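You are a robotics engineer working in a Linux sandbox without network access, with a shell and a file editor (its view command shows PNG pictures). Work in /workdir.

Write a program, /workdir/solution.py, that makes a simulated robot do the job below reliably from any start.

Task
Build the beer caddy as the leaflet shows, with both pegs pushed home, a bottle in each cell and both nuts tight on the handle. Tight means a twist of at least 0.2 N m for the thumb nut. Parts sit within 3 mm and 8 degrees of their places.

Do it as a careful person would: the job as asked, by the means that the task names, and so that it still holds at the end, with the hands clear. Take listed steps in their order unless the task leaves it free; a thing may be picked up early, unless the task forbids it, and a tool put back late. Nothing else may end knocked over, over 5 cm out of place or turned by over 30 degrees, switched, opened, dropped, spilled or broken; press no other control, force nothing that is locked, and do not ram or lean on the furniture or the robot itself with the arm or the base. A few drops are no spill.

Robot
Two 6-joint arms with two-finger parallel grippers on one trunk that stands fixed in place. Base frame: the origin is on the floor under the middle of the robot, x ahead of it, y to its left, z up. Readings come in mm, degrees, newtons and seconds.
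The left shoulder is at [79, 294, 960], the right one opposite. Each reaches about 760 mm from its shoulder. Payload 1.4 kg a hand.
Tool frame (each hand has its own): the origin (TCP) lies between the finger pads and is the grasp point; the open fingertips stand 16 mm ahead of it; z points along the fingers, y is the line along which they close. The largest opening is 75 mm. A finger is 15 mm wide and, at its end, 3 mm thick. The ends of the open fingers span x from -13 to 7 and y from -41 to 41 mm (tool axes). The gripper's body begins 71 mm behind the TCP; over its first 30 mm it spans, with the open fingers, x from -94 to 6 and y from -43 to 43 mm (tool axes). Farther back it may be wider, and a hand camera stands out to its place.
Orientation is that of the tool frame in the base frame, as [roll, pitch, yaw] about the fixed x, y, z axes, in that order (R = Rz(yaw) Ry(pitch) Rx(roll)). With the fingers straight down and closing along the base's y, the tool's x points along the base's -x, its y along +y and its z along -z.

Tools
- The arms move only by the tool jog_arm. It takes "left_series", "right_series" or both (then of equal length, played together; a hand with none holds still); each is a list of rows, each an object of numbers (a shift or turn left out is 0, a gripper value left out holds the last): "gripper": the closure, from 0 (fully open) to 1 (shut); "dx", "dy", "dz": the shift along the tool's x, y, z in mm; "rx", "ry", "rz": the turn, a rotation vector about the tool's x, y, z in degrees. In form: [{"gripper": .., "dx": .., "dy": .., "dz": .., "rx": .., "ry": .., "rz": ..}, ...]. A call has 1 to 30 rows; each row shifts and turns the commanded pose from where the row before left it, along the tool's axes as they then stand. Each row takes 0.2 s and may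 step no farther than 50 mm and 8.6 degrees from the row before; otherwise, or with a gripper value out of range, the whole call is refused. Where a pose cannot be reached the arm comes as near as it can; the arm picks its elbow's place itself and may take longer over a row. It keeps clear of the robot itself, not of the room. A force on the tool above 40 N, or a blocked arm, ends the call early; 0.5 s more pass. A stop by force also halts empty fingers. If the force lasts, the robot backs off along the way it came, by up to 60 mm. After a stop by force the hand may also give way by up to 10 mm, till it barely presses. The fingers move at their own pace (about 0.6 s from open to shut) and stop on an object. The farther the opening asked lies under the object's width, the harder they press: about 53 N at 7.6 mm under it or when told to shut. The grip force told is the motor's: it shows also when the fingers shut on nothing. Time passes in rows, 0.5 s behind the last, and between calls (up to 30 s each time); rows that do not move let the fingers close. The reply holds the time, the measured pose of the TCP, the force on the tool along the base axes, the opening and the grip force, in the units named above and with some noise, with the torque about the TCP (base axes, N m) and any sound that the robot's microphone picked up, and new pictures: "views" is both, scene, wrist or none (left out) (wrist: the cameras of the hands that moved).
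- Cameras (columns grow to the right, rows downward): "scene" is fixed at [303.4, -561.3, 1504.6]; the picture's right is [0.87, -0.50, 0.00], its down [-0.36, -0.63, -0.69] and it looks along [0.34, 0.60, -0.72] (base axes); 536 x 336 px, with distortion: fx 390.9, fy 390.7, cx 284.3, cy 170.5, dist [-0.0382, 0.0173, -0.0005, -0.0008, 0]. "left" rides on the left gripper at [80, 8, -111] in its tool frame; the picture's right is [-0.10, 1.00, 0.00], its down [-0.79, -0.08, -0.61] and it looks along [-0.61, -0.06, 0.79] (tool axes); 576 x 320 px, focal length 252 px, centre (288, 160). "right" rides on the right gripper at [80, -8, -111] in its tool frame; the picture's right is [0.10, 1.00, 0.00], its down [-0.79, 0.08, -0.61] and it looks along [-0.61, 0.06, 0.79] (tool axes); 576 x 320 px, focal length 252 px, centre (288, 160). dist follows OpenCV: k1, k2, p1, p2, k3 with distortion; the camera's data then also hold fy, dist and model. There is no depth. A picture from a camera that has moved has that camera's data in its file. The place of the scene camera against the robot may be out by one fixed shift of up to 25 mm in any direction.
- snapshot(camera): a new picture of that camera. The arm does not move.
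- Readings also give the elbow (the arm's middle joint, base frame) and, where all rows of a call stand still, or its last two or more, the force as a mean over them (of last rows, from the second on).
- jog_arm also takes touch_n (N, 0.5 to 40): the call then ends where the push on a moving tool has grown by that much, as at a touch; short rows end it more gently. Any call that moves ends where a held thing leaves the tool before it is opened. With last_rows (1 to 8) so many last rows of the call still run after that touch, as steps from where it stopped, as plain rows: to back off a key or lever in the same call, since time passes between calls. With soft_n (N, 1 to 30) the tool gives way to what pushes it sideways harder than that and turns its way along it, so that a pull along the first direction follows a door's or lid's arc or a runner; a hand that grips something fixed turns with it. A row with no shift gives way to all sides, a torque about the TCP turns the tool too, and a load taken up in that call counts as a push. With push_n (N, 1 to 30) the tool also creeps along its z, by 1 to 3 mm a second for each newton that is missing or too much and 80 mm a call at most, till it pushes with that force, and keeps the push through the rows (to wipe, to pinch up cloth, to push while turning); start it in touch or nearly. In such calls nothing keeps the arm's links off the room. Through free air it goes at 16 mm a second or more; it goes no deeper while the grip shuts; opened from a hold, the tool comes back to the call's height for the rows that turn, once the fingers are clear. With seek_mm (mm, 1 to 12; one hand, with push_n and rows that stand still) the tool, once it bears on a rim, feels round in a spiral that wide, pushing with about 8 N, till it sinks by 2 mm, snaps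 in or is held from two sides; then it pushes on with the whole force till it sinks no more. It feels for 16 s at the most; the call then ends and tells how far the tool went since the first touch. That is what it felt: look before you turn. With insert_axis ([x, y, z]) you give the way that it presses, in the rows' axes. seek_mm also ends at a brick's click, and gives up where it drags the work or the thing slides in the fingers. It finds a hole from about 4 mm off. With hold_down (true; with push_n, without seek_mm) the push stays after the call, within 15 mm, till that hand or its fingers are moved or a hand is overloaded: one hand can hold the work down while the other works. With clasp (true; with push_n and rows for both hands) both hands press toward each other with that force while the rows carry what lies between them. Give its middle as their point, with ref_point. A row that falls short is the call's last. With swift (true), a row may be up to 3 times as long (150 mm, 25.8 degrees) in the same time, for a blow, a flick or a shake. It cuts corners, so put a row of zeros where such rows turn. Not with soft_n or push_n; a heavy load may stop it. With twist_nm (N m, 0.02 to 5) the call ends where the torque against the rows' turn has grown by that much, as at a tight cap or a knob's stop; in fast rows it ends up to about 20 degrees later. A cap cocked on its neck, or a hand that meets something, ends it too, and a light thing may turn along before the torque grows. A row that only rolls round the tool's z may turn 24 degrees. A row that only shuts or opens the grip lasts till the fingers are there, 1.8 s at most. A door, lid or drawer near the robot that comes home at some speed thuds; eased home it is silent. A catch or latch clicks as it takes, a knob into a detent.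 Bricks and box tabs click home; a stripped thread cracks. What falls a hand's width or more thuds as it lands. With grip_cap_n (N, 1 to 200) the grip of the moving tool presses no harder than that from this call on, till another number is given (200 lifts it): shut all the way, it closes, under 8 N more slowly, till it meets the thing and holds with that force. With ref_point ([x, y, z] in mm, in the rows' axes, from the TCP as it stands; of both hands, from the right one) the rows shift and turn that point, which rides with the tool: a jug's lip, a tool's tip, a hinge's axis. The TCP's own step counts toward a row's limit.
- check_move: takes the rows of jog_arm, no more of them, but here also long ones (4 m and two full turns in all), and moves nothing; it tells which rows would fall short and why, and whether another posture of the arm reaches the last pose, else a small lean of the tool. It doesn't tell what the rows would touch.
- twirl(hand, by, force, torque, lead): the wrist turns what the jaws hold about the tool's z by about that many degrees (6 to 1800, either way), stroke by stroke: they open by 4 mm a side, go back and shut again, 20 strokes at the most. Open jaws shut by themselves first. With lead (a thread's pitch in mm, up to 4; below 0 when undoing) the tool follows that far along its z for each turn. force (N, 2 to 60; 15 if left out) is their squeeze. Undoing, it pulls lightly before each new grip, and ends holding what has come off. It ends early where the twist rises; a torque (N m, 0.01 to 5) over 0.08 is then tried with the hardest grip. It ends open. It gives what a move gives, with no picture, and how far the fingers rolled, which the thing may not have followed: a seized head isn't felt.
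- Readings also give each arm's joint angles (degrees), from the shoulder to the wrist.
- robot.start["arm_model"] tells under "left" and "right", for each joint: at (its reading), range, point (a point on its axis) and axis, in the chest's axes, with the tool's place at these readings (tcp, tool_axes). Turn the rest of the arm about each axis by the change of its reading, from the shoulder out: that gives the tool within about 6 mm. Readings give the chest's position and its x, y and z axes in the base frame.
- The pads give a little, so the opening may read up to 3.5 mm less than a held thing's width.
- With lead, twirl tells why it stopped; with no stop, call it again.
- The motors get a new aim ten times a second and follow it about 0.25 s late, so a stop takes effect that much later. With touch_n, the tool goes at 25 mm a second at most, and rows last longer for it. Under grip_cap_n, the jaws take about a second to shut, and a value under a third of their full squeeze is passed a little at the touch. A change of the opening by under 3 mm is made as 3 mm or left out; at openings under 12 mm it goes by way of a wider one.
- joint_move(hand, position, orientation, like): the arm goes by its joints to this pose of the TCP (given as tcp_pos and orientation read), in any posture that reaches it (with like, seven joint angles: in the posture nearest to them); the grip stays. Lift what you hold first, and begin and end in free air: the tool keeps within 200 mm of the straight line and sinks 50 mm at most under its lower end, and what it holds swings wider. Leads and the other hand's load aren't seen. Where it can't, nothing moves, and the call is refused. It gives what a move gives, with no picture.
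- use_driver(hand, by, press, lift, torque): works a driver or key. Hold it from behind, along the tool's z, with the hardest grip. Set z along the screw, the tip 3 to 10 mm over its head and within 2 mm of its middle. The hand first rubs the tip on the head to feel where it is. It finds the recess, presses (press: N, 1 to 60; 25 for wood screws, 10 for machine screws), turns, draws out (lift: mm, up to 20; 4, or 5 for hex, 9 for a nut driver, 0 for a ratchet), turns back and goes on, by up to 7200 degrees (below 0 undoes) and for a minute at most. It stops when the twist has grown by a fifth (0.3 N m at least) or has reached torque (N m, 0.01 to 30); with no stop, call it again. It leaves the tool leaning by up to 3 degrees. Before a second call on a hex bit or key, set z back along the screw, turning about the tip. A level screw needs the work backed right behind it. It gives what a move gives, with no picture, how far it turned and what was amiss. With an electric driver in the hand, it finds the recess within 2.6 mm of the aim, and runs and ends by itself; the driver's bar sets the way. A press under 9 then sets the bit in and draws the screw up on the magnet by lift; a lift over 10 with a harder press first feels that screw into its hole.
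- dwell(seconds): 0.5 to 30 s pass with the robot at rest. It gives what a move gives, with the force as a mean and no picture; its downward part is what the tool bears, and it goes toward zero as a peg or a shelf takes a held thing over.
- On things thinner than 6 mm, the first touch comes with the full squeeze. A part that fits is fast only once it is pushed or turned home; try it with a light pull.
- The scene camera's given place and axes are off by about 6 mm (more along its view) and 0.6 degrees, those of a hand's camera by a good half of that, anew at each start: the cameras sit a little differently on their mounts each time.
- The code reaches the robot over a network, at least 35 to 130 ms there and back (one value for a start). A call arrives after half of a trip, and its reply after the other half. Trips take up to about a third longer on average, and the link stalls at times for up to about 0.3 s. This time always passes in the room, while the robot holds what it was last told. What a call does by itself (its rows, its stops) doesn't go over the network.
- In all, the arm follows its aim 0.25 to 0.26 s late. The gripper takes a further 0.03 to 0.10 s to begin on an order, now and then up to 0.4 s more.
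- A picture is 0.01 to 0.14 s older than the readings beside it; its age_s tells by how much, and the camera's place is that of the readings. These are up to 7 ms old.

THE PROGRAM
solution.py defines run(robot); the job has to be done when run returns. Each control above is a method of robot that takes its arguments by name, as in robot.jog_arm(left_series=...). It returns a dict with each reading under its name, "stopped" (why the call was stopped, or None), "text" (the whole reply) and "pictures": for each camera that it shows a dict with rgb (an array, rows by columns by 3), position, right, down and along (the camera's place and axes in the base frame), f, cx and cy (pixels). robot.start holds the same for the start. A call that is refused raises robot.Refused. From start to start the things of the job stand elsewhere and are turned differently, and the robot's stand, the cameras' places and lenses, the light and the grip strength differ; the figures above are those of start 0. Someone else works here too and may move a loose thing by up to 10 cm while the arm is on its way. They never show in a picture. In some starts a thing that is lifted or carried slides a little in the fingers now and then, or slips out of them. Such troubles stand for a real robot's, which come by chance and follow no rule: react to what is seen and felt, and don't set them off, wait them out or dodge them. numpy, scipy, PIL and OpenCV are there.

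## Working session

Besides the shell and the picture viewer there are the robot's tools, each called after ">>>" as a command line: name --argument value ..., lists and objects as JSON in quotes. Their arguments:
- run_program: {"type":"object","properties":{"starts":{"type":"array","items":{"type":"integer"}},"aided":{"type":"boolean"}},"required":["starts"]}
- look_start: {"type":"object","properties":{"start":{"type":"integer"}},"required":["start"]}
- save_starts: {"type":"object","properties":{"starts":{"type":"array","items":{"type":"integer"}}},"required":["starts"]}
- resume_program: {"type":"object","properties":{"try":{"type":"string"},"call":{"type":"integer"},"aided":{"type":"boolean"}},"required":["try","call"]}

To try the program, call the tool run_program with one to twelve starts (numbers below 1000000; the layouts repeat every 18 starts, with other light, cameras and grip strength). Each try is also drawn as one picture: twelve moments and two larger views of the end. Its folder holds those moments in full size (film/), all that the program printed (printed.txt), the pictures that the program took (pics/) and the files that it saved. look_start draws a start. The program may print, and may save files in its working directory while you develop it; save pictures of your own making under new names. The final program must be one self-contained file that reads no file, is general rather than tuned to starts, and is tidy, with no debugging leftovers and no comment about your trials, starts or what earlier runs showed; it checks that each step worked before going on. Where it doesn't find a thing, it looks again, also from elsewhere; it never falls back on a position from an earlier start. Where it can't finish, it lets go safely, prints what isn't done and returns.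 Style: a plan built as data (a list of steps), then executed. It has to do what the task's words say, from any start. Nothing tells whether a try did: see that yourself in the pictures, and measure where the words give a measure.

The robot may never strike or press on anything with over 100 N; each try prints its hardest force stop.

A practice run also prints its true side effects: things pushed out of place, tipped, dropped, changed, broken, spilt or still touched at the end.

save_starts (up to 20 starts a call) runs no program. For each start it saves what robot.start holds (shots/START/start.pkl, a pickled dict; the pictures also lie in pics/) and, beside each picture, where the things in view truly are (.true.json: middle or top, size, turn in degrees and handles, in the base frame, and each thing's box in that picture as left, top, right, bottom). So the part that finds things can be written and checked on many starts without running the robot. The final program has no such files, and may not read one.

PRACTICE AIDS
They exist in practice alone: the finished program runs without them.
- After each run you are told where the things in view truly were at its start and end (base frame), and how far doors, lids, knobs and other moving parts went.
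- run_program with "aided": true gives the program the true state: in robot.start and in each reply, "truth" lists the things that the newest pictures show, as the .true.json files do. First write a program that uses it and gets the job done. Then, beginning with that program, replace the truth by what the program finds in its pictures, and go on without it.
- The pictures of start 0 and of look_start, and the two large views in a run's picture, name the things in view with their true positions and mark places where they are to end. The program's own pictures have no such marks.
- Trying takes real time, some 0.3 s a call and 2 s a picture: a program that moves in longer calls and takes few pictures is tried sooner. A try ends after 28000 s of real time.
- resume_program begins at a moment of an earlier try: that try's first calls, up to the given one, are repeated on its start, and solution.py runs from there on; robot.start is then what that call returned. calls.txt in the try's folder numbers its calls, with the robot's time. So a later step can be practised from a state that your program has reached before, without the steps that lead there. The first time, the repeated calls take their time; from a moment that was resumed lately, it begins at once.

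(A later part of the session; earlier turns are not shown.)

```bash
cd /workdir && cat lg.sh; cut -c1-190 runs/043_start45/log.txt | grep -v "look " | head -220
```

```text
#!/bin/bash
# lg.sh run [from-pattern]
sed -n "/${2:-.}/,/== state .* end/p" runs/$1/log.txt | grep -vE "^\s+(\^|~|File|self\.|return|raise|corners|\(b\.add|r=\(s\.arms)|^$|Traceback|During handling|stops so far" | sed -E 's/np\.float64//g; s/array//g; s/ \| missing$//; s/ +/ /g' | cut -c1-${W:-170}
      move 15 right rows 10 err [-4.4 -1.1  0.2] [-0.5  0.7  0. ] F [ 2.1 -0.7  0.1] w 75.0
      move 34 right rows 25 err [-1.6 -0.2 -9.6] [ 0.5  1.3 -0.2] F [ 1.9 -0.4 -0.5] w 75.0
[43 110s] grasp ('left', 'handle', array([483., 102., 740.]), np.float64(2.7))
[43 110s] rest right
[54 137s] set_down (array([473., 420., 740.]), 6)
[65 162s] grasp ('left', 'nut', array([424., 104., 740.]), np.float64(2.9))
[74 185s] set_down (array([559., 376., 740.]), 8)
[83 201s] grasp ('right', 'peg', array([475., -85., 749.]), np.float64(2.5))
TROUBLE 0 Changed('the peg has been moved') move_caddy>slide_to>park>take>grasp
== state 85 t=206.2 trouble 0
recover end board
[92 218s] grasp ('left', 'peg', array([479., -60., 749.]), np.float64(2.8))
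[92 218s] rest right
TROUBLE 0 Changed('the peg has been moved') move_caddy>slide_to>park>take>grasp
== state 96 t=232.8 trouble 0
recover end board
[100 238s] grasp ('right', 'peg', array([474., -61., 749.]), np.float64(2.7))
[100 238s] rest left
      move 101 left rows 17 err [2.8 0.1 2.2] [-0.2 -0.7 -0.2] F [ 0.5 -0.8  0.2] w 36.4
TROUBLE 0 Changed('the peg has been moved') move_caddy>slide_to>park>take>grasp
== state 106 t=254.1 trouble 0
recover None
[109 256s] grasp ('right', 'peg', array([482., -64., 749.]), np.float64(2.4))
      move 110 right rows 2 err [-2.1 -1.8 -2.3] [-0.3  0.6  0.1] F [ 1.2  1.2 -0.4] w 36.0
      move 115 right rows 1 err [2.8 1.  2. ] [ 0.2 -0.3 -0.1] F [-0.4 -0.2  0. ] w 36.0
      move 116 right rows 2 err [1.8 2.5 1.7] [ 0.2 -0.4  0.3] F [ 2.8  0.1 -0.6] w 36.0
[119 273s] set_down (array([ 410., -161.,  749.]), -24)
      move 126 right rows 3 err [-2.8 -1.3 -2. ] [-0.   0.2 -0. ] F [ 0.   0.5 -1.3] w 35.9
[127 283s] slide (array([554.,  -5., 740.]), 90)
[127 283s] grasp ('right', 'floor', array([632.,   2., 740.]), np.float64(1.1))
      move 133 right rows 2 err [-2.3  0.1 -2.8] [0.  0.5 0.2] F [0.1 0.5 0.4] w 27.9
      move 136 right rows 16 err [ 5.3 -2.7 -0.6] [ 0.4 -0.8 -1.3] F [ 1.6  1.2 -1.2] w 19.6
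      move 137 right rows 3 err [ 3.8 -0.6 -0.5] [ 0.4 -0.5 -0.9] F [ 2.2 -0.3 -2. ] w 19.6
== state 141 t=306.6 step 0 True
[141 307s] grasp ('left', 'end board', array([618., 274., 744.]), np.float64(2.4))
TROUBLE 1 Changed('the end board has been moved') add>bring>take>grasp
== state 143 t=310.7 trouble 1
recover end board
[146 312s] grasp ('left', 'end board', array([615., 284., 744.]), np.float64(2.4))
TROUBLE 1 TypeError("'NoneType' object is not subscriptable") add>bring>take>grasp>confirm>lose>apply
== state 150 t=315.7 trouble 1
recover end board
[156 331s] grasp ('left', 'end board', array([634., 244., 744.]), np.float64(2.4))
[164 343s] fit ('left', 'end board')
[164 343s] rest right
   before watch togo 39.5 off [-0.3  0.8  0. ] turn [ 0.1  0.3 -0.1] sd [42.2   8.34 12.11  2.1  11.97  4.77]
   after watch togo 32.5 off [-12.1  24.    0. ] turn [ 4.  -1.  -9.1] sd [6.69 2.03 1.57 0.52 2.19 0.44]
      move 179 left rows 9 err [-0.8 -1.3  4.5] [-0.4 -0.3 -0.2] F [ 0.1  1.1 -1.7] w 11.6
   lead_in [ 1 -1  1] right togo 22.2 off [-0.8 -0.6  0. ] turn [-0.1  0.1  0.2] sd [1.13 1.09 1.01 0.24 0.25 0.33]
      press 185 rows 4 goal 18.2 f 0.5 -> togo 23.2 off [-1.1 -1.   0. ] turn [-0.2  0.2 -0.2] F [ 1.5 -1.9 -0.1]
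      press 186 rows 22 goal 21.2 f 1.3 -> togo 23.2 off [-1.1  2.4  0. ] turn [ 0.1 -0.2 -0.5] F [ 2.4 -1.7  0.4]
      press 187 rows 22 goal 21.2 f 1.6 -> togo 23.0 off [-0.   0.4  0. ] turn [-0.4 -0.1 -0.1] F [ 2.2 -1.2  0.5]
      press 188 rows 22 goal 21.0 f 1.9 -> togo 22.8 off [-3.5 -3.4  0. ] turn [-0.8  0.4 -0.1] F [ 3.1 -1.9  0.7]
      press 190 rows 5 goal 12.1 f 0.5 -> togo 19.3 off [-4.1 -1.9  0. ] turn [-2.2 -2.7  0. ] F [-1.4  2.5 -0.2]
      press 191 rows 22 goal 17.3 f 1.3 -> togo 20.5 off [-1.   0.2  0. ] turn [-0.2  0.1 -0.2] F [ 1.6 -0.2 -0.3]
      press 192 rows 22 goal 18.5 f 1.6 -> togo 21.0 off [-1.2 -1.5  0. ] turn [-0.4 -0.1 -0.2] F [-1.1  1.4 -0.8]
      press 193 rows 22 goal 19.0 f 1.9 -> togo 20.9 off [ 0.6 -0.7  0. ] turn [-0.1 -0.2 -0.1] F [ 2.2 -1.3  0.1]
      press 195 rows 22 goal 17.7 f 2.2 -> togo 19.8 off [-3.6 -4.2  0. ] turn [-0.5  0.6  0. ] F [ 3.9 -3.1  1.5]
      press 196 rows 22 goal 17.8 f 2.5 -> togo 19.6 off [-4.3 -4.8  0. ] turn [-0.5  0.5 -0.1] F [ 3.1 -3.4  1.5]
   before watch togo 19.9 off [-3.5 -6.5  0. ] turn [-1.3  0.3 -0.1] sd [6.83 0.52 1.7  0.16 1.99 0.34]
   after watch togo 23.0 off [ -3.8 -18.9   0. ] turn [-1.2  1.2  0.3] sd [0.2  0.44 0.22 0.16 0.12 0.23]
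      move 207 left rows 6 err [ 0.1  0.8 -4.1] [0.2 0.4 0.4] F [-0.9  1.7 -1.8] w 11.6
      move 213 left rows 1 err [1.9 0.8 3.3] [-0.1 -0.4  0.1] F [ 1.2 -1.1 -1.6] w 11.6
   lead_in [ 1 -1  1] right togo 25.5 off [ 0.5 -3.1 -0. ] turn [-0.4  0.1  0.1] sd [0.47 0.64 0.42 0.18 0.11 0.21]
      press 214 rows 4 goal 21.5 f 0.5 -> togo 23.5 off [-1.9  2.4  0. ] turn [ 0.3  0.1 -0.2] F [ 0.7  0.2 -1.7]
      press 215 rows 5 goal 16.0 f 0.5 -> togo 21.3 off [-4. -3.  0.] turn [-0.9 -0.1 -0.2] F [-2.2  2.8 -0.7]
      press 216 rows 22 goal 19.3 f 1.3 -> togo 22.5 off [-4.2 -1.9  0. ] turn [-0.5  0.3 -0.4] F [ 2.5 -2.2  0.5]
      press 217 rows 22 goal 20.5 f 1.6 -> togo 21.8 off [-1.3  0.6  0. ] turn [-0.1 -0.  -0.3] F [-0.7  0.  -0.3]
      press 218 rows 22 goal 19.8 f 1.9 -> togo 22.4 off [-1.3 -3.5  0. ] turn [-0.7 -0.  -0.4] F [ 2.5 -2.   1.3]
      press 220 rows 22 goal 20.3 f 2.2 -> togo 22.3 off [ 0.4 -3.   0. ] turn [-0.5 -0.3 -0.1] F [ 1.8 -2.3  1.1]
      press 221 rows 22 goal 20.3 f 2.5 -> togo 21.8 off [-1.7 -4.   0. ] turn [-0.5  0.  -0.1] F [ 1.2 -0.7 -0.2]
   before watch togo 22.7 off [-2.  -5.1  0. ] turn [-0.8  0.1 -0. ] sd [6.72 0.63 1.92 0.2  1.99 0.3 ]
   after watch togo 22.5 off [-1.7 -1.1  0. ] turn [-1.  -0.2 -0. ] sd [0.18 0.38 0.17 0.12 0.09 0.17]
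      move 231 left rows 4 err [ 0.2 -2.6  4. ] [-0.2 -0.1 -0.2] F [ 1.6 -2.2 -0.4] w 11.6
      move 233 left rows 2 err [1.8 0.1 4.4] [-0.4 -0.3 -0.1] F [ 2.3 -2.8 -0.4] w 11.6
      move 234 left rows 2 err [-0.5 -2.4  3.6] [-0.4 -0.6 -0.2] F [ 0.5 -1.  -0.6] w 11.6
   lead_in [ 1 -1  1] right togo 24.8 off [-0.6 -2.   0. ] turn [-0.4  0.3  0.1] sd [0.5  0.65 0.43 0.18 0.12 0.18]
      press 236 rows 4 goal 20.8 f 0.5 -> togo 26.0 off [-5.6 -3.8 -0. ] turn [-1.   0.7 -0.2] F [ 2.1 -1.9 -0.5]
      press 237 rows 22 goal 24.0 f 1.3 -> togo 25.7 off [-4.3 -1.9 -0. ] turn [-0.4  0.4 -0. ] F [ 2.9 -1.4  2. ]
      press 238 rows 22 goal 23.7 f 1.6 -> togo 25.7 off [-2.6 -0.3 -0. ] turn [-0.3  0.3 -0.2] F [ 1.2 -0.6 -0.4]
      press 239 rows 22 goal 23.7 f 1.9 -> togo 26.0 off [ 1.   0.2 -0. ] turn [-0.3 -0.1 -0.1] F [ 3.1 -3.5  1.9]
      press 241 rows 22 goal 24.8 f 2.2 -> togo 26.6 off [-2.3 -1.7 -0. ] turn [-0.3  0.1 -0.3] F [ 3.  -1.6  1.1]
      press 242 rows 22 goal 24.6 f 2.5 -> togo 26.4 off [-2.8 -3.7  0. ] turn [-0.9  0.3 -0.1] F [ 2.9 -2.   1.4]
      move 244 left rows 7 err [-2.8  0.  -2.3] [ 0.1  0.3 -0.1] F [-0.1  0.  -2.1] w 11.6
TROUBLE 1 Changed('the end board does not go into its place') add>bring>fit
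== state 245 t=547.0 trouble 1
recover None
[249 551s] set_down (array([685., 433., 740.]), 89)
      move 251 left rows 49 err [  1.   -1.6 -20. ] [-0.5  1.9  0.1] F [ 0.9 -0.2 -0.8] w 11.6
      move 254 left rows 4 err [ 2.4 -0.3  5.7] [ 0.1 -0.6 -0.2] F [ 1.3 -1.2  2.3] w 11.6
[258 572s] grasp ('left', 'bottle', array([353., -34., 740.]), np.float64(2.6))
      move 259 left rows 29 err [-0.   3.5 -0.7] [-0.1  0.1 -0.5] F [-0.4  0.6  1. ] w 50.5
      move 261 left rows 5 err [-2.9  3.3 -2.8] [ 0.3  0.2 -0.1] F [-1.2  1.1  0.3] w 50.5
      move 263 left rows 8 err [-2.4  2.3 -3. ] [ 0.5  0.2 -0.4] F [-1.3  0.   0.8] w 50.5
      move 264 left rows 2 err [-1.7  1.8 -2.9] [ 0.3  0.1 -0.2] F [-1.2  0.7 -0.3] w 50.5
      move 265 left rows 2 err [-0.3  2.9 -3.3] [0.4 0.3 0.3] F [-0.8  0.8  0.8] w 50.5
      move 267 left rows 6 err [-1.   2.3 -2.6] [0.3 0.2 0.1] F [ 0.4 -0.2 -4.8] w 28.1
[268 594s] set_down (array([682., 165., 740.]), -12)
[277 608s] grasp ('left', 'end board', array([692., 433., 740.]), np.float64(2.8))
[285 622s] fit ('left', 'end board')
      move 287 left rows 52 err [ 1.  -0.4  4. ] [-0.3 -0.1 -0.1] F [ 0.1  0.7 -0.7] w 11.6
   before watch togo 43.3 off [-3.  -1.4  0. ] turn [-0.1  0.2  0. ] sd [6.96 1.94 2.37 0.32 2.1  0.53]
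   after watch togo 39.0 off [-18.1  10.6   0. ] turn [ 1.1 -0.1 -2.4] sd [0.24 0.59 0.32 0.27 0.14 0.31]
   lead_in [1 1 1] right togo 22.7 off [ 0.1 -1.   0. ] turn [-0.1  0.1  0.1] sd [0.72 0.9  0.66 0.29 0.17 0.32]
      press 304 rows 4 goal 18.7 f 0.5 -> togo 19.2 off [-2.1  0.8  0. ] turn [-0.2  0.  -0.2] F [-0.9  1.   0.8]
      press 305 rows 5 goal 11.2 f 0.5 -> togo 19.5 off [-2.7 -2.2  0. ] turn [ 1.  -3.5 -0.2] F [-1.6  1.3  1.3]
      press 306 rows 22 goal 17.5 f 1.3 -> togo 20.7 off [-2.7  0.2  0. ] turn [-0.4  0.2 -0.6] F [ 1.5 -1.3 -0.2]
      press 307 rows 22 goal 18.7 f 1.6 -> togo 20.5 off [-0.2  1.1  0. ] turn [-0.1 -0.3 -0.7] F [ 0.4 -1.7 -0.6]
      press 308 rows 22 goal 18.5 f 1.9 -> togo 20.6 off [ 1.3 -0.9  0. ] turn [-0.2 -0.1 -0.4] F [ 2.  -1.5 -0.8]
      press 310 rows 22 goal 18.6 f 2.2 -> togo 20.1 off [ 0.8 -1.3  0. ] turn [-0.1 -0.  -0.3] F [ 0.8 -1.   0.4]
      press 311 rows 22 goal 18.1 f 2.5 -> togo 19.9 off [ 0.7 -1.5  0. ] turn [ 0.  -0.2 -0.7] F [ 1.4 -0.5  0.5]
   before watch togo 36.1 off [  1.9 -10.    0. ] turn [ 0.5  0.1 -0.5] sd [6.88 1.09 2.34 0.2  2.16 0.61]
   after watch togo 49.5 off [ 0.7 -4.1  0. ] turn [ 0.1  0.4 -0.1] sd [0.3  0.55 0.3  0.17 0.14 0.22]
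      move 326 left rows 4 err [ 0.4 -0.2  4.9] [-0.7 -0.5 -0.2] F [-0.1  0.   0.8] w 11.6
      move 328 left rows 2 err [ 0.2 -0.3  5.7] [-0.6 -0.5 -0.1] F [-0.8  1.7  2.1] w 11.6
      move 329 left rows 2 err [1.1 1.1 4.9] [-0.7 -0.5 -0. ] F [-0.9  1.4  2. ] w 11.6
      move 330 left rows 2 err [ 0.3 -0.6  5.1] [-0.4 -0.5  0.1] F [-1.8  1.8  1.9] w 11.6
   lead_in [1 1 1] right togo 26.9 off [-1.9 -2.1  0. ] turn [-0.6  0.4  0.1] sd [0.68 0.8  0.6  0.19 0.17 0.23]
      press 331 rows 4 goal 22.9 f 0.5 -> togo 26.9 off [-0.8 -4.2  0. ] turn [-0.7  0.6  0.2] F [-0.5 -0.1  2. ]
      press 332 rows 22 goal 24.9 f 1.3 -> togo 26.6 off [-2.  -1.6  0. ] turn [-0.5  0.5 -0. ] F [0.1 0.  2.4]
      press 333 rows 22 goal 24.6 f 1.6 -> togo 27.7 off [-2.  -1.1 -0. ] turn [-0.4  0.3 -0.2] F [ 0.9 -0.5  0.5]
      press 334 rows 22 goal 25.7 f 1.9 -> togo 27.7 off [ 0.2 -1.6  0. ] turn [-0.3 -0.   0.1] F [ 1.3 -0.5 -0.1]
      press 336 rows 22 goal 25.8 f 2.2 -> togo 27.7 off [ 3.9 -0.3 -0. ] turn [-0.  -0.4  0.2] F [ 1.3 -0.1  0.8]
      press 337 rows 22 goal 25.7 f 2.5 -> togo 26.6 off [ 6. -1. -0.] turn [ 0.  -0.7  0.4] F [ 1.7 -1.   2.3]
   before watch togo 26.6 off [ 6.  -1.1 -0. ] turn [ 0.  -0.7  0.3] sd [10.68  0.97  3.22  0.22  3.45  0.42]
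      move 346 right rows 13 err [1.5 0.3 4.4] [ 0.2 -0.8  0.3] F [-1.2  0.8 -1.3] w 27.5
   after watch togo 26.6 off [4.4 2.8 0. ] turn [ 2.2 -0.3 -0.1] sd [0.14 0.35 0.23 0.15 0.1  0.2 ]
      move 350 left rows 4 err [0.5 0.8 3.8] [-0.4 -0.5  0. ] F [-0.1  0.3  0.6] w 11.6
      move 352 left rows 2 err [0.1 0.9 4.7] [-0.6 -0.4  0.3] F [-0.5  1.3  0. ] w 11.6
      move 353 left rows 2 err [1.  0.5 4.6] [-0.4 -0.5  0.2] F [-1.7  2.   1.4] w 11.6
      move 354 left rows 2 err [ 0.6 -0.4  4.3] [-0.5 -0.5  0.1] F [-0.3  0.2  3. ] w 11.6
   lead_in [1 1 1] right togo 26.2 off [-2.  -2.2  0. ] turn [-0.5  0.5  0.1] sd [0.65 0.7  0.59 0.18 0.14 0.22]
      press 355 rows 4 goal 22.2 f 0.5 -> togo 26.1 off [-1.3 -2.7  0. ] turn [-0.5  0.5  0.1] F [ 0.2 -0.2  1.8]
      press 356 rows 22 goal 24.1 f 1.3 -> togo 25.8 off [-1.9 -1.5 -0. ] turn [-0.3  0.5  0.1] F [-0.2  0.   3.4]
      press 357 rows 22 goal 23.8 f 1.6 -> togo 26.6 off [-0.8 -1.2  0. ] turn [-0.3 -0.1 -0.1] F [ 1.5 -0.8  1.3]
      press 358 rows 22 goal 24.6 f 1.9 -> togo 26.5 off [-0.7 -1.3 -0. ] turn [-0.3  0.3 -0.1] F [ 2.  -0.5  0.4]
      press 360 rows 22 goal 24.4 f 2.2 -> togo 26.0 off [-0.7 -1.8  0. ] turn [-0.2  0.3 -0.2] F [ 1.9 -1.1  1.8]
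      press 361 rows 22 goal 24.0 f 2.5 -> togo 24.6 off [ 4.  -1.6  0. ] turn [-0.1 -1.  -0.3] F [ 1.2 -1.1  1.5]
      move 363 left rows 7 err [-1.2  2.1 -9.6] [1.1 0.8 0.1] F [ 1.7  0.3 -2.8] w 11.6
TROUBLE 1 Changed('the end board does not go into its place') add>bring>fit
== state 364 t=809.8 trouble 1
recover end board
      move 365 left rows 2 err [ -2.6   1.5 -11.2] [1.1 1.4 0. ] F [ 0.5  0.5 -2.1] w 11.6
[367 811s] fit ('left', 'end board')
      move 368 left rows 10 err [-0.7  0.5 -8.7] [ 0.8  1.  -0.4] F [ 0.5  0.2 -0.6] w 11.6
   before watch togo 32.3 off [2.6 4.2 0. ] turn [ 1.1 -0.7 -0.5] sd [6.26 1.22 1.93 0.2  2.01 0.32]
      move 372 right rows 3 err [-2. -2. -5.] [-0.5  0.6 -0.1] F [-3.9 -0.7 -1.7] w 27.5
      move 374 right rows 3 err [-1.5  0.8 -3.4] [-0.2  0.4  0. ] F [-2.9 -1.1 -0.7] w 27.5
   after watch togo 31.3 off [ 3.1 20.5  0. ] turn [ 3.7 -1.3  0.2] sd [0.26 0.42 0.3  0.18 0.13 0.24]
      move 378 left rows 6 err [-1.6  0.5 -3.2] [0.3 0.3 0.1] F [-0.7  0.   0. ] w 11.6
      move 382 left rows 4 err [ 0.7 -0.8 11. ] [-1.4 -1.4  0.2] F [-0.3 -0.6  1.6] w 11.6
      move 383 left rows 4 err [ 0.6 -1.1 10.4] [-1.5 -1.4  0.1] F [-0.2 -0.6  2.8] w 11.6
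      move 384 left rows 4 err [ 0.8 -1.  10.3] [-1.5 -1.4  0. ] F [-0.2  0.8  3.4] w 11.6
   lead_in [1 1 1] right togo 31.8 off [-5.8 -5.3  0. ] turn [-1.4  1.5  0. ] sd [0.56 0.63 0.54 0.22 0.15 0.19]
      press 385 rows 4 goal 27.8 f 0.5 -> togo 32.2 off [-6.6 -3.6  0. ] turn [-1.2  1.4 -0.1] F [ 0.7 -0.3  2.7]
      press 386 rows 22 goal 30.2 f 1.3 -> togo 32.0 off [-4.8  0.4  0. ] turn [-0.4  0.8 -0.4] F [-1.   0.6  2.8]
      press 387 rows 22 goal 30.0 f 1.6 -> togo 32.9 off [-4.  -0.7  0. ] turn [-0.5  0.5 -0.7] F [ 0.8 -0.8  0.7]
      press 388 rows 22 goal 30.9 f 1.9 -> togo 32.4 off [-1.1 -0.5  0. ] turn [-0.3  0.1 -0.5] F [ 0.7 -0.9  1.4]
      press 390 rows 22 goal 35.3 f 2.2 -> togo 36.3 off [-0.9 -0.3  0. ] turn [-0.1 -0.4 -0.7] F [ 1.4 -1.5  1.1]
      press 391 rows 22 goal 34.3 f 2.5 -> togo 35.1 off [ 0.4 -1.5  0. ] turn [-0.3  0.1 -0.5] F [ 1.6 -0.6  3.1]
   before watch togo 37.0 off [1.3 7.2 0. ] turn [ 2.2  0.1 -0.5] sd [5.75 0.7  2.05 0.23 1.99 0.3 ]
   after watch togo 31.1 off [2.1 0.9 0. ] turn [ 0.4 -0.  -2.3] sd [0.26 0.36 0.29 0.12 0.14 0.17]
      move 396 left rows 5 err [-1.3 -0.   3.4] [-0.2 -0.4  0.1] F [-0.4  1.5  2.8] w 11.6
      move 398 left rows 4 err [1.5 1.4 7.9] [-0.7 -1.   0.2] F [-2.1  1.3  2.5] w 11.6
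      move 400 left rows 3 err [-0.2 -0.   8.6] [-0.9 -0.9 -0.1] F [-1.7  2.3  2.5] w 11.6
      move 401 left rows 3 err [ 0.8 -0.2  8.2] [-0.7 -0.9  0.3] F [-1.7  2.1  3.1] w 11.6
      move 402 left rows 3 err [ 0.5 -0.7  8. ] [-0.8 -1.   0.1] F [-0.6  0.6  3.7] w 11.6
   lead_in [1 1 1] right togo 29.6 off [-3.2 -3.6  0. ] turn [-1.   0.8  0.1] sd [0.36 0.45 0.36 0.12 0.12 0.16]
      press 403 rows 4 goal 25.6 f 0.5 -> togo 29.8 off [-3.  -3.7  0. ] turn [-0.9  0.8 -0. ] F [-1.   0.9  4.3]
      press 404 rows 22 goal 27.8 f 1.3 -> togo 29.2 off [-2.8 -1.2  0. ] turn [-0.4  0.6 -0.3] F [ 1.  -0.1  4.6]
      press 405 rows 22 goal 27.2 f 1.6 -> togo 30.1 off [-1.6 -1.3  0. ] turn [-0.2  0.1 -0.4] F [1.  0.2 2.1]
      press 406 rows 22 goal 28.1 f 1.9 -> togo 29.4 off [-1.9 -2.7  0. ] turn [-0.4  0.3 -0.4] F [ 1.6 -1.6  2.4]
      press 408 rows 22 goal 27.4 f 2.2 -> togo 29.1 off [-1.9 -2.9  0. ] turn [-0.4  0.3 -0.6] F [ 1.9 -1.1  1.3]
      press 409 rows 22 goal 27.1 f 2.5 -> togo 28.9 off [-3.1 -3.1  0. ] turn [-0.4  0.2 -0.6] F [ 3.1 -1.2  1.6]
   before watch togo 28.9 off [-3.2 -3.2  0. ] turn [-0.4  0.2 -0.6] sd [10.39  0.87  3.31  0.19  3.45  0.42]
      move 412 right rows 19 err [ 0.4 -0.   9.2] [ 0.1 -1.2 -0.3] F [-0.7  0.3  0.1] w 27.5
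      move 416 right rows 20 err [ 0.1 -1.1 -3.5] [-0.3  0.4 -0.1] F [-2.6  0.2 -0.6] w 27.5
   after watch togo 41.6 off [-0.1 -2.4  0. ] turn [ 2.4 -0.6 -0.4] sd [0.23 0.38 0.39 0.18 0.15 0.2 ]
      move 420 left rows 5 err [-0.1  0.6 13.2] [-0.8 -1.4  0.1] F [-3.   2.1  3.4] w 11.6
      move 422 left rows 4 err [ 1.3  0.8 17.6] [-2.  -2.3  0.4] F [-1.2  2.6  5.1] w 11.6
      move 424 left rows 7 err [ 0.7 -0.  18.2] [-2.1 -2.4  0.2] F [-1.   2.8  6.5] w 11.6
      move 425 left rows 7 err [ 1.4  0.5 18.3] [-2.3 -2.4  0.1] F [-0.6  1.2  6. ] w 11.6
      move 426 left rows 7 err [ 1.1  0.2 18.2] [-2.5 -2.5  0.1] F [-0.2  1.6  6.4] w 11.6
   lead_in [1 1 1] right togo 39.7 off [-7.1 -8.5  0. ] turn [-2.5  2.5  0.1] sd [0.8  0.83 0.77 0.21 0.2  0.24]
      press 427 rows 4 goal 35.7 f 0.5 -> togo 40.2 off [-6.6 -5.   0. ] turn [-1.4  2.1 -0.1] F [0.3 0.9 6.1]
      press 428 rows 22 goal 38.2 f 1.3 -> togo 40.2 off [-5.9 -2.   0. ] turn [-0.8  1.8 -0.5] F [0.4 0.2 3.6]
      press 429 rows 22 goal 38.2 f 1.6 -> togo 40.3 off [-5.6 -2.6  0. ] turn [-0.5  1.5 -0.8] F [ 0.8 -0.1  3.6]
      press 430 rows 22 goal 38.3 f 1.9 -> togo 40.1 off [-4.9 -2.9  0. ] turn [-0.6  1.4 -0.9] F [ 2.2 -1.3  2.9]
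      press 432 rows 5 goal 21.9 f 0.5 -> togo 29.7 off [-2.4 -3.9  0. ] turn [-1.   1.  -0.3] F [-0.6  1.1  6.2]
      press 433 rows 22 goal 27.7 f 1.3 -> togo 30.0 off [-2.7 -3.9  0. ] turn [-0.9  1.  -0.6] F [0.1 0.3 5.4]
      press 434 rows 22 goal 28.0 f 1.6 -> togo 30.1 off [-2.8 -4.3  0. ] turn [-0.9  1.  -1. ] F [0.7 1.1 4.1]
      press 435 rows 22 goal 28.1 f 1.9 -> togo 29.4 off [-2.4 -5.5  0. ] turn [-0.8  1.1 -0.8] F [-0.7  1.8  2.9]
      press 437 rows 22 goal 30.1 f 2.2 -> togo 31.4 off [-3.6 -3.9  0. ] turn [-0.8  1.1 -1.1] F [0.5 0.8 5.4]
      press 438 rows 22 goal 29.4 f 2.5 -> togo 30.5 off [-3.4 -5.8  0. ] turn [-1.   1.1 -1.2] F [1.2 1.4 3.9]
TROUBLE 1 Changed('the end board does not go into its place') add>bring>fit
== state 439 t=993.0 trouble 1
recover end board
      move 440 left rows 2 err [  0.   -0.9 -16.1] [ 0.6  1.1 -0.9] F [ 0.8 -0.7 -0.4] w 11.6
[442 994s] fit ('left', 'end board')
[442 994s] rest right
      move 445 left rows 10 err [-0.9  0.2 -7.1] [ 1.5  0.6 -0.1] F [-0.4  2.3  1.6] w 11.6
   before watch togo 33.4 off [2.9 2.5 0. ] turn [ 0.6 -1.4 -0.3] sd [5.99 1.12 2.29 0.23 1.99 0.36]
   after watch togo 21.0 off [ 2.7 15.2  0. ] turn [ 1.7 -1.2 -0.5] sd [0.25 0.67 0.32 0.23 0.16 0.31]
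      move 455 left rows 5 err [-1.5 -2.8 -5.4] [ 1.1  0.6 -0.6] F [-0.1 -1.2  0.2] w 11.6
      move 460 left rows 1 err [ 0.5 -1.5  3.5] [-0.7 -0.4 -0.3] F [ 0.3 -1.1  1.3] w 11.6
   lead_in [-1 -1  1] right togo 24.6 off [-4.3 -1.2  0. ] turn [-0.4  0.6 -0.5] sd [0.53 0.76 0.52 0.24 0.19 0.29]
      press 462 rows 4 goal 20.6 f 0.5 -> togo 23.6 off [-3.5 -0.8  0. ] turn [-0.6  0.9 -0.3] F [-2.5  0.9  4.1]
      press 463 rows 22 goal 21.6 f 1.3 -> togo 23.1 off [-5.2 -0.9  0. ] turn [-0.6  0.5 -0.6] F [-0.8  0.6  5.6]
      press 464 rows 22 goal 21.1 f 1.6 -> togo 24.0 off [-5.6 -1.2  0. ] turn [-0.6  0.6 -1.2] F [-0.1  0.3  4.3]
      press 465 rows 22 goal 22.0 f 1.9 -> togo 24.0 off [-6.1 -2.6  0. ] turn [-0.6  0.6 -1.4] F [ 0.7 -1.   4.6]
      press 467 rows 22 goal 24.1 f 2.2 -> togo 24.7 off [-5.3 -2.9  0. ] turn [-0.4  0.7 -1.4] F [0.2 0.  2.1]
      press 468 rows 22 goal 22.7 f 2.5 -> togo 24.6 off [-5.9 -5.2  0. ] turn [-0.8  0.9 -1.1] F [-0.1 -1.1  4.1]
   before watch togo 28.8 off [ -6.4 -13.1   0. ] turn [-4.   0.8 -1.4] sd [5.97 0.75 2.16 0.24 2.   0.35]
   after watch togo 26.9 off [-5.4 -8.4  0. ] turn [-2.1  1.1 -0.8] sd [0.3  0.48 0.3  0.15 0.16 0.2 ]
      move 479 left rows 5 err [ 0.5 -3.3  0.1] [-1.2 -0.7 -1. ] F [ 2.2 -1.4  0.5] w 11.6
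      move 481 left rows 4 err [ 0.  -2.3  3.5] [-1.1 -0.6 -0.8] F [ 0.8 -0.6  3.8] w 11.6
      move 483 left rows 2 err [ 1.  -1.8  4.3] [-1.  -0.6 -0.6] F [-0.9  1.7  3.6] w 11.6
      move 484 left rows 2 err [ 1.1 -1.3  4.8] [-1.1 -0.8 -0.6] F [-0.2 -1.8  2.4] w 11.6
      move 485 left rows 2 err [-0.7 -3.2  4.6] [-1.  -0.8 -0.6] F [0.7 0.2 2.6] w 11.6
   lead_in [-1 -1  1] right togo 26.8 off [-6.8 -2.1  0. ] turn [-0.8  1.  -0.6] sd [0.6  0.7  0.55 0.17 0.18 0.21]
```

View /workdir/runs/043_start45/film.png

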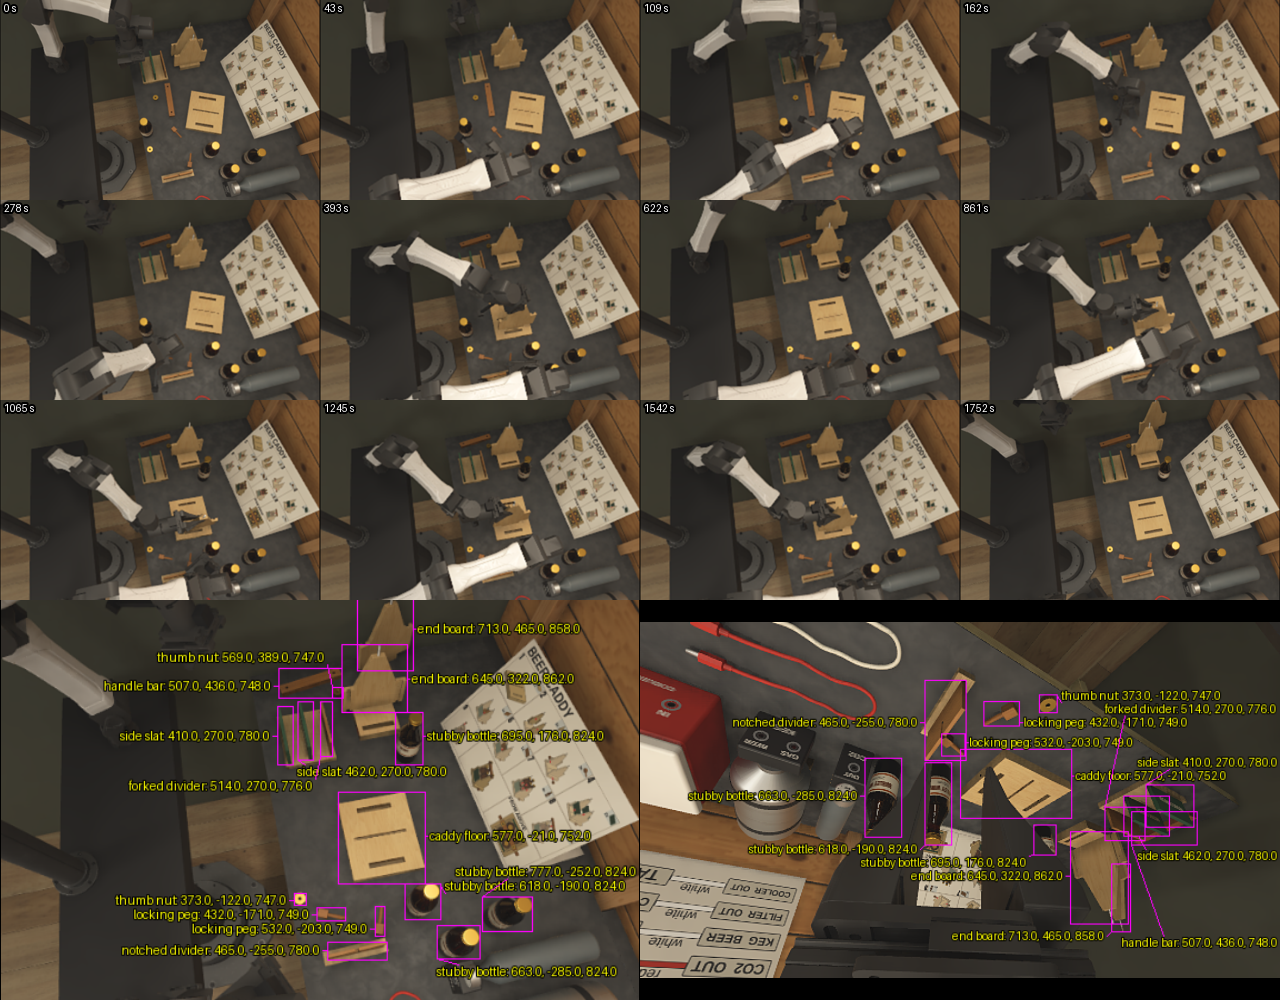

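```bash
cd /workdir && cut -c1-200 runs/043_start45/log.txt | grep  "look " | head -75; cat sh2.py
```

```text
   look 0 left 1.5s  | missing floor notched divider bottle
   look 0 right 0.8s board :0.17/12 end bo:0.23/13 bottle:0.38/23 handle:0.47/38 peg:0.01/15 nut:0.02/15 | missing floor notched divider bottle
   look 2 left 0.5s  | missing notched divider bottle
   look 4 right 0.4s bottle:0.43/76 peg:0.21/23 bottle:0.30/60 | missing
   look 6 right 0.5s bottle:0.29/75 peg:0.01/9 bottle:0.14/16 | missing
   look 6 right 0.1s bottle:0.19/47 | missing bottle
   look 6 right 0.1s  | missing bottle
   look 8 left 0.1s  | missing bottle
   look 10 left 0.4s notche:0.41/40 peg:0.15/6 | missing bottle
   look 12 left 0.1s  | missing bottle
   look 14 right 0.3s bottle:0.35/41 bottle:0.20/53 | missing
   look 16 right 0.4s nut:0.03/17 bottle:0.06/27 handle:0.03/33 | missing nut
   look 16 right 0.4s bottle:0.06/27 handle:0.03/33 | missing bottle handle nut
   look 18 left 0.3s  | missing bottle handle nut
   look 20 left 0.9s floor:0.03/104 nut:0.41/22 | missing bottle nut
   look 22 right 0.7s slat r:0.17/16 slat:0.09/5 slat:0.08/10 forked:0.12/12 board :0.05/14 end bo:0.14/28 floor:0.06/57 nut:0.12/15 bottle:0.37/4 bottle:0.32/49 | missing bottle
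   look 24 left 0.1s  | missing bottle
   look 26 right 0.5s slat r:0.14/19 slat:0.10/15 slat:0.18/14 forked:0.16/10 board :0.11/5 end bo:0.21/26 end bo:0.19/24 floor:0.47/92 nut:0.03/11 bottle:0.25/73 bottle:0.60/81 | missing
   look 28 right 0.1s nut:0.97/19 | missing
   look 30 left 0.6s floor:0.02/192 nut:0.05/17 handle:0.09/25 bottle:0.11/62 nut:0.17/14 bottle:0.01/14 | missing bottle
   look 30 left 0.4s nut:0.05/18 handle:0.09/29 nut:0.16/13 bottle:0.01/14 | missing bottle handle nut
   look 30 left 0.3s  | missing bottle nut
   look 33 left 0.3s board :0.29/19 divide:0.59/9 peg:0.26/9 | missing bottle nut
   look 35 right 0.4s slat r:0.53/4 slat:0.38/8 end bo:0.12/9 floor:0.57/27 bottle:0.50/54 | missing
   look 37 left 0.3s nut:0.57/20 | missing
   look 39 right 0.4s slat r:0.10/16 slat:0.04/10 slat:0.23/22 forked:0.04/9 board :0.36/10 end bo:0.13/8 end bo:0.12/8 bottle:0.75/95 nut:0.04/11 | missing
   look 41 right 0.2s nut:0.97/15 peg:0.05/9 | missing
   look 43 right 0.3s peg:0.80/47 | missing
   look 45 right 0.3s bottle:0.38/7 | missing
   look 48 left 0.3s handle:0.70/92 nut:0.22/32 | missing
   look 50 left 0.2s handle:0.66/99 nut:0.19/37 | missing
   look 54 left 0.2s handle:0.54/77 | missing
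   look 57 left 0.2s slat r:0.57/25 board :0.45/13 handle:0.55/78 | missing
   look 63 left 0.1s slat r:0.59/23 handle:0.71/72 | missing
   look 65 left 0.2s nut:0.56/13 | missing
   look 67 left 0.3s nut:0.73/29 peg:0.19/10 peg:0.02/5 | missing
   look 69 left 0.1s nut:0.72/33 peg:0.02/6 | missing
   look 74 left 0.1s nut:0.84/28 peg:0.60/18 | missing
   look 77 left 0.1s board :0.45/23 nut:0.88/28 | missing
   look 83 left 0.1s nut:0.80/24 | missing
   look 85 right 0.4s peg:0.76/47 peg:0.26/38 bottle:0.57/5 handle:0.05/4 bottle:0.56/17 | missing
   look 87 left 0.3s board :0.56/13 floor:0.39/59 | missing
   look 88 right 0.6s peg:0.26/39 bottle:0.42/8 handle:0.14/5 bottle:0.53/23 | missing
   look 90 right 0.4s divide:0.08/23 notche:0.02/49 peg:0.75/41 bottle:0.06/5 bottle:0.54/8 peg:0.00/10 | missing
   look 92 right 0.1s divide:0.78/26 | missing
   look 94 right 0.2s bottle:0.26/9 | missing
   look 96 left 0.3s peg:0.78/18 peg:0.20/8 | missing
   look 97 left 0.1s peg:0.22/8 | missing peg
   look 98 right 0.4s divide:0.42/9 bottle:0.06/6 | missing
   look 100 right 0.2s divide:0.03/7 notche:0.02/21 peg:0.70/41 | missing
   look 102 left 0.3s board :0.32/21 nut:0.58/10 peg:0.57/7 | missing
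   look 104 right 0.3s board :0.55/6 peg:0.77/46 | missing
   look 106 right 0.3s board :0.42/5 floor:0.53/96 peg:0.77/53 | missing
   look 107 left 0.1s board :0.25/19 peg:0.39/5 | missing
   look 109 right 0.1s board :0.51/5 floor:0.59/101 | missing
   look 111 right 0.1s floor:0.59/97 peg:0.77/47 | missing
   look 113 right 0.2s board :0.48/5 floor:0.52/97 peg:0.79/53 bottle:0.58/7 | missing
   look 119 right 0.3s peg:0.62/56 bottle:0.58/20 | missing
   look 121 right 0.1s peg:0.74/57 | missing
   look 127 right 0.2s forked:0.20/6 peg:0.73/53 | missing
   look 129 right 0.1s floor:0.94/205 bottle:0.30/12 | missing
   look 131 right 0.1s floor:0.89/194 bottle:0.34/10 | missing
   look 141 right 0.2s end bo:0.03/11 bottle:0.54/5 | missing
   look 143 left 0.1s end bo:0.22/65 end bo:0.65/43 | missing
   look 145 left 0.1s end bo:0.19/65 | missing
   look 146 right 0.1s bottle:0.51/20 | missing
   look 148 left 0.1s end bo:0.21/70 end bo:0.62/57 | missing
   look 150 left 0.2s end bo:0.13/74 end bo:0.57/60 | missing end board
   look 152 left 0.1s  | missing end board
   look 154 right 0.1s bottle:0.15/54 | missing end board
   look 156 left 0.3s nut:0.04/12 | missing
   look 158 left 0.1s end bo:0.85/53 | missing
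   look 160 left 0.1s end bo:0.85/58 | missing
   look 164 left 0.1s end bo:0.91/104 | missing
   look 166 right 0.4s floor:0.44/52 end bo:0.33/15 bottle:0.11/9 | missing bottle
from tr import *
import sys
cols=int(sys.argv[1]); size={1:(864,480),2:(864,480),3:(576,320),4:(432,240)}[cols]; ims=[]
for a in sys.argv[2:]:
    d,ns=a.split(':')
    for n in map(int,ns.split(',')):
        im=cv2.resize(cv2.imread(f'runs/{d}/o{n:04d}.jpg'),size,interpolation=cv2.INTER_AREA); cv2.putText(im,d[4:].replace('start','s')+' '+str(n),(4,18),0,0.6,(0,255,255),2); ims.append(im)
sheet(ims,cols,'v/a.png')
```

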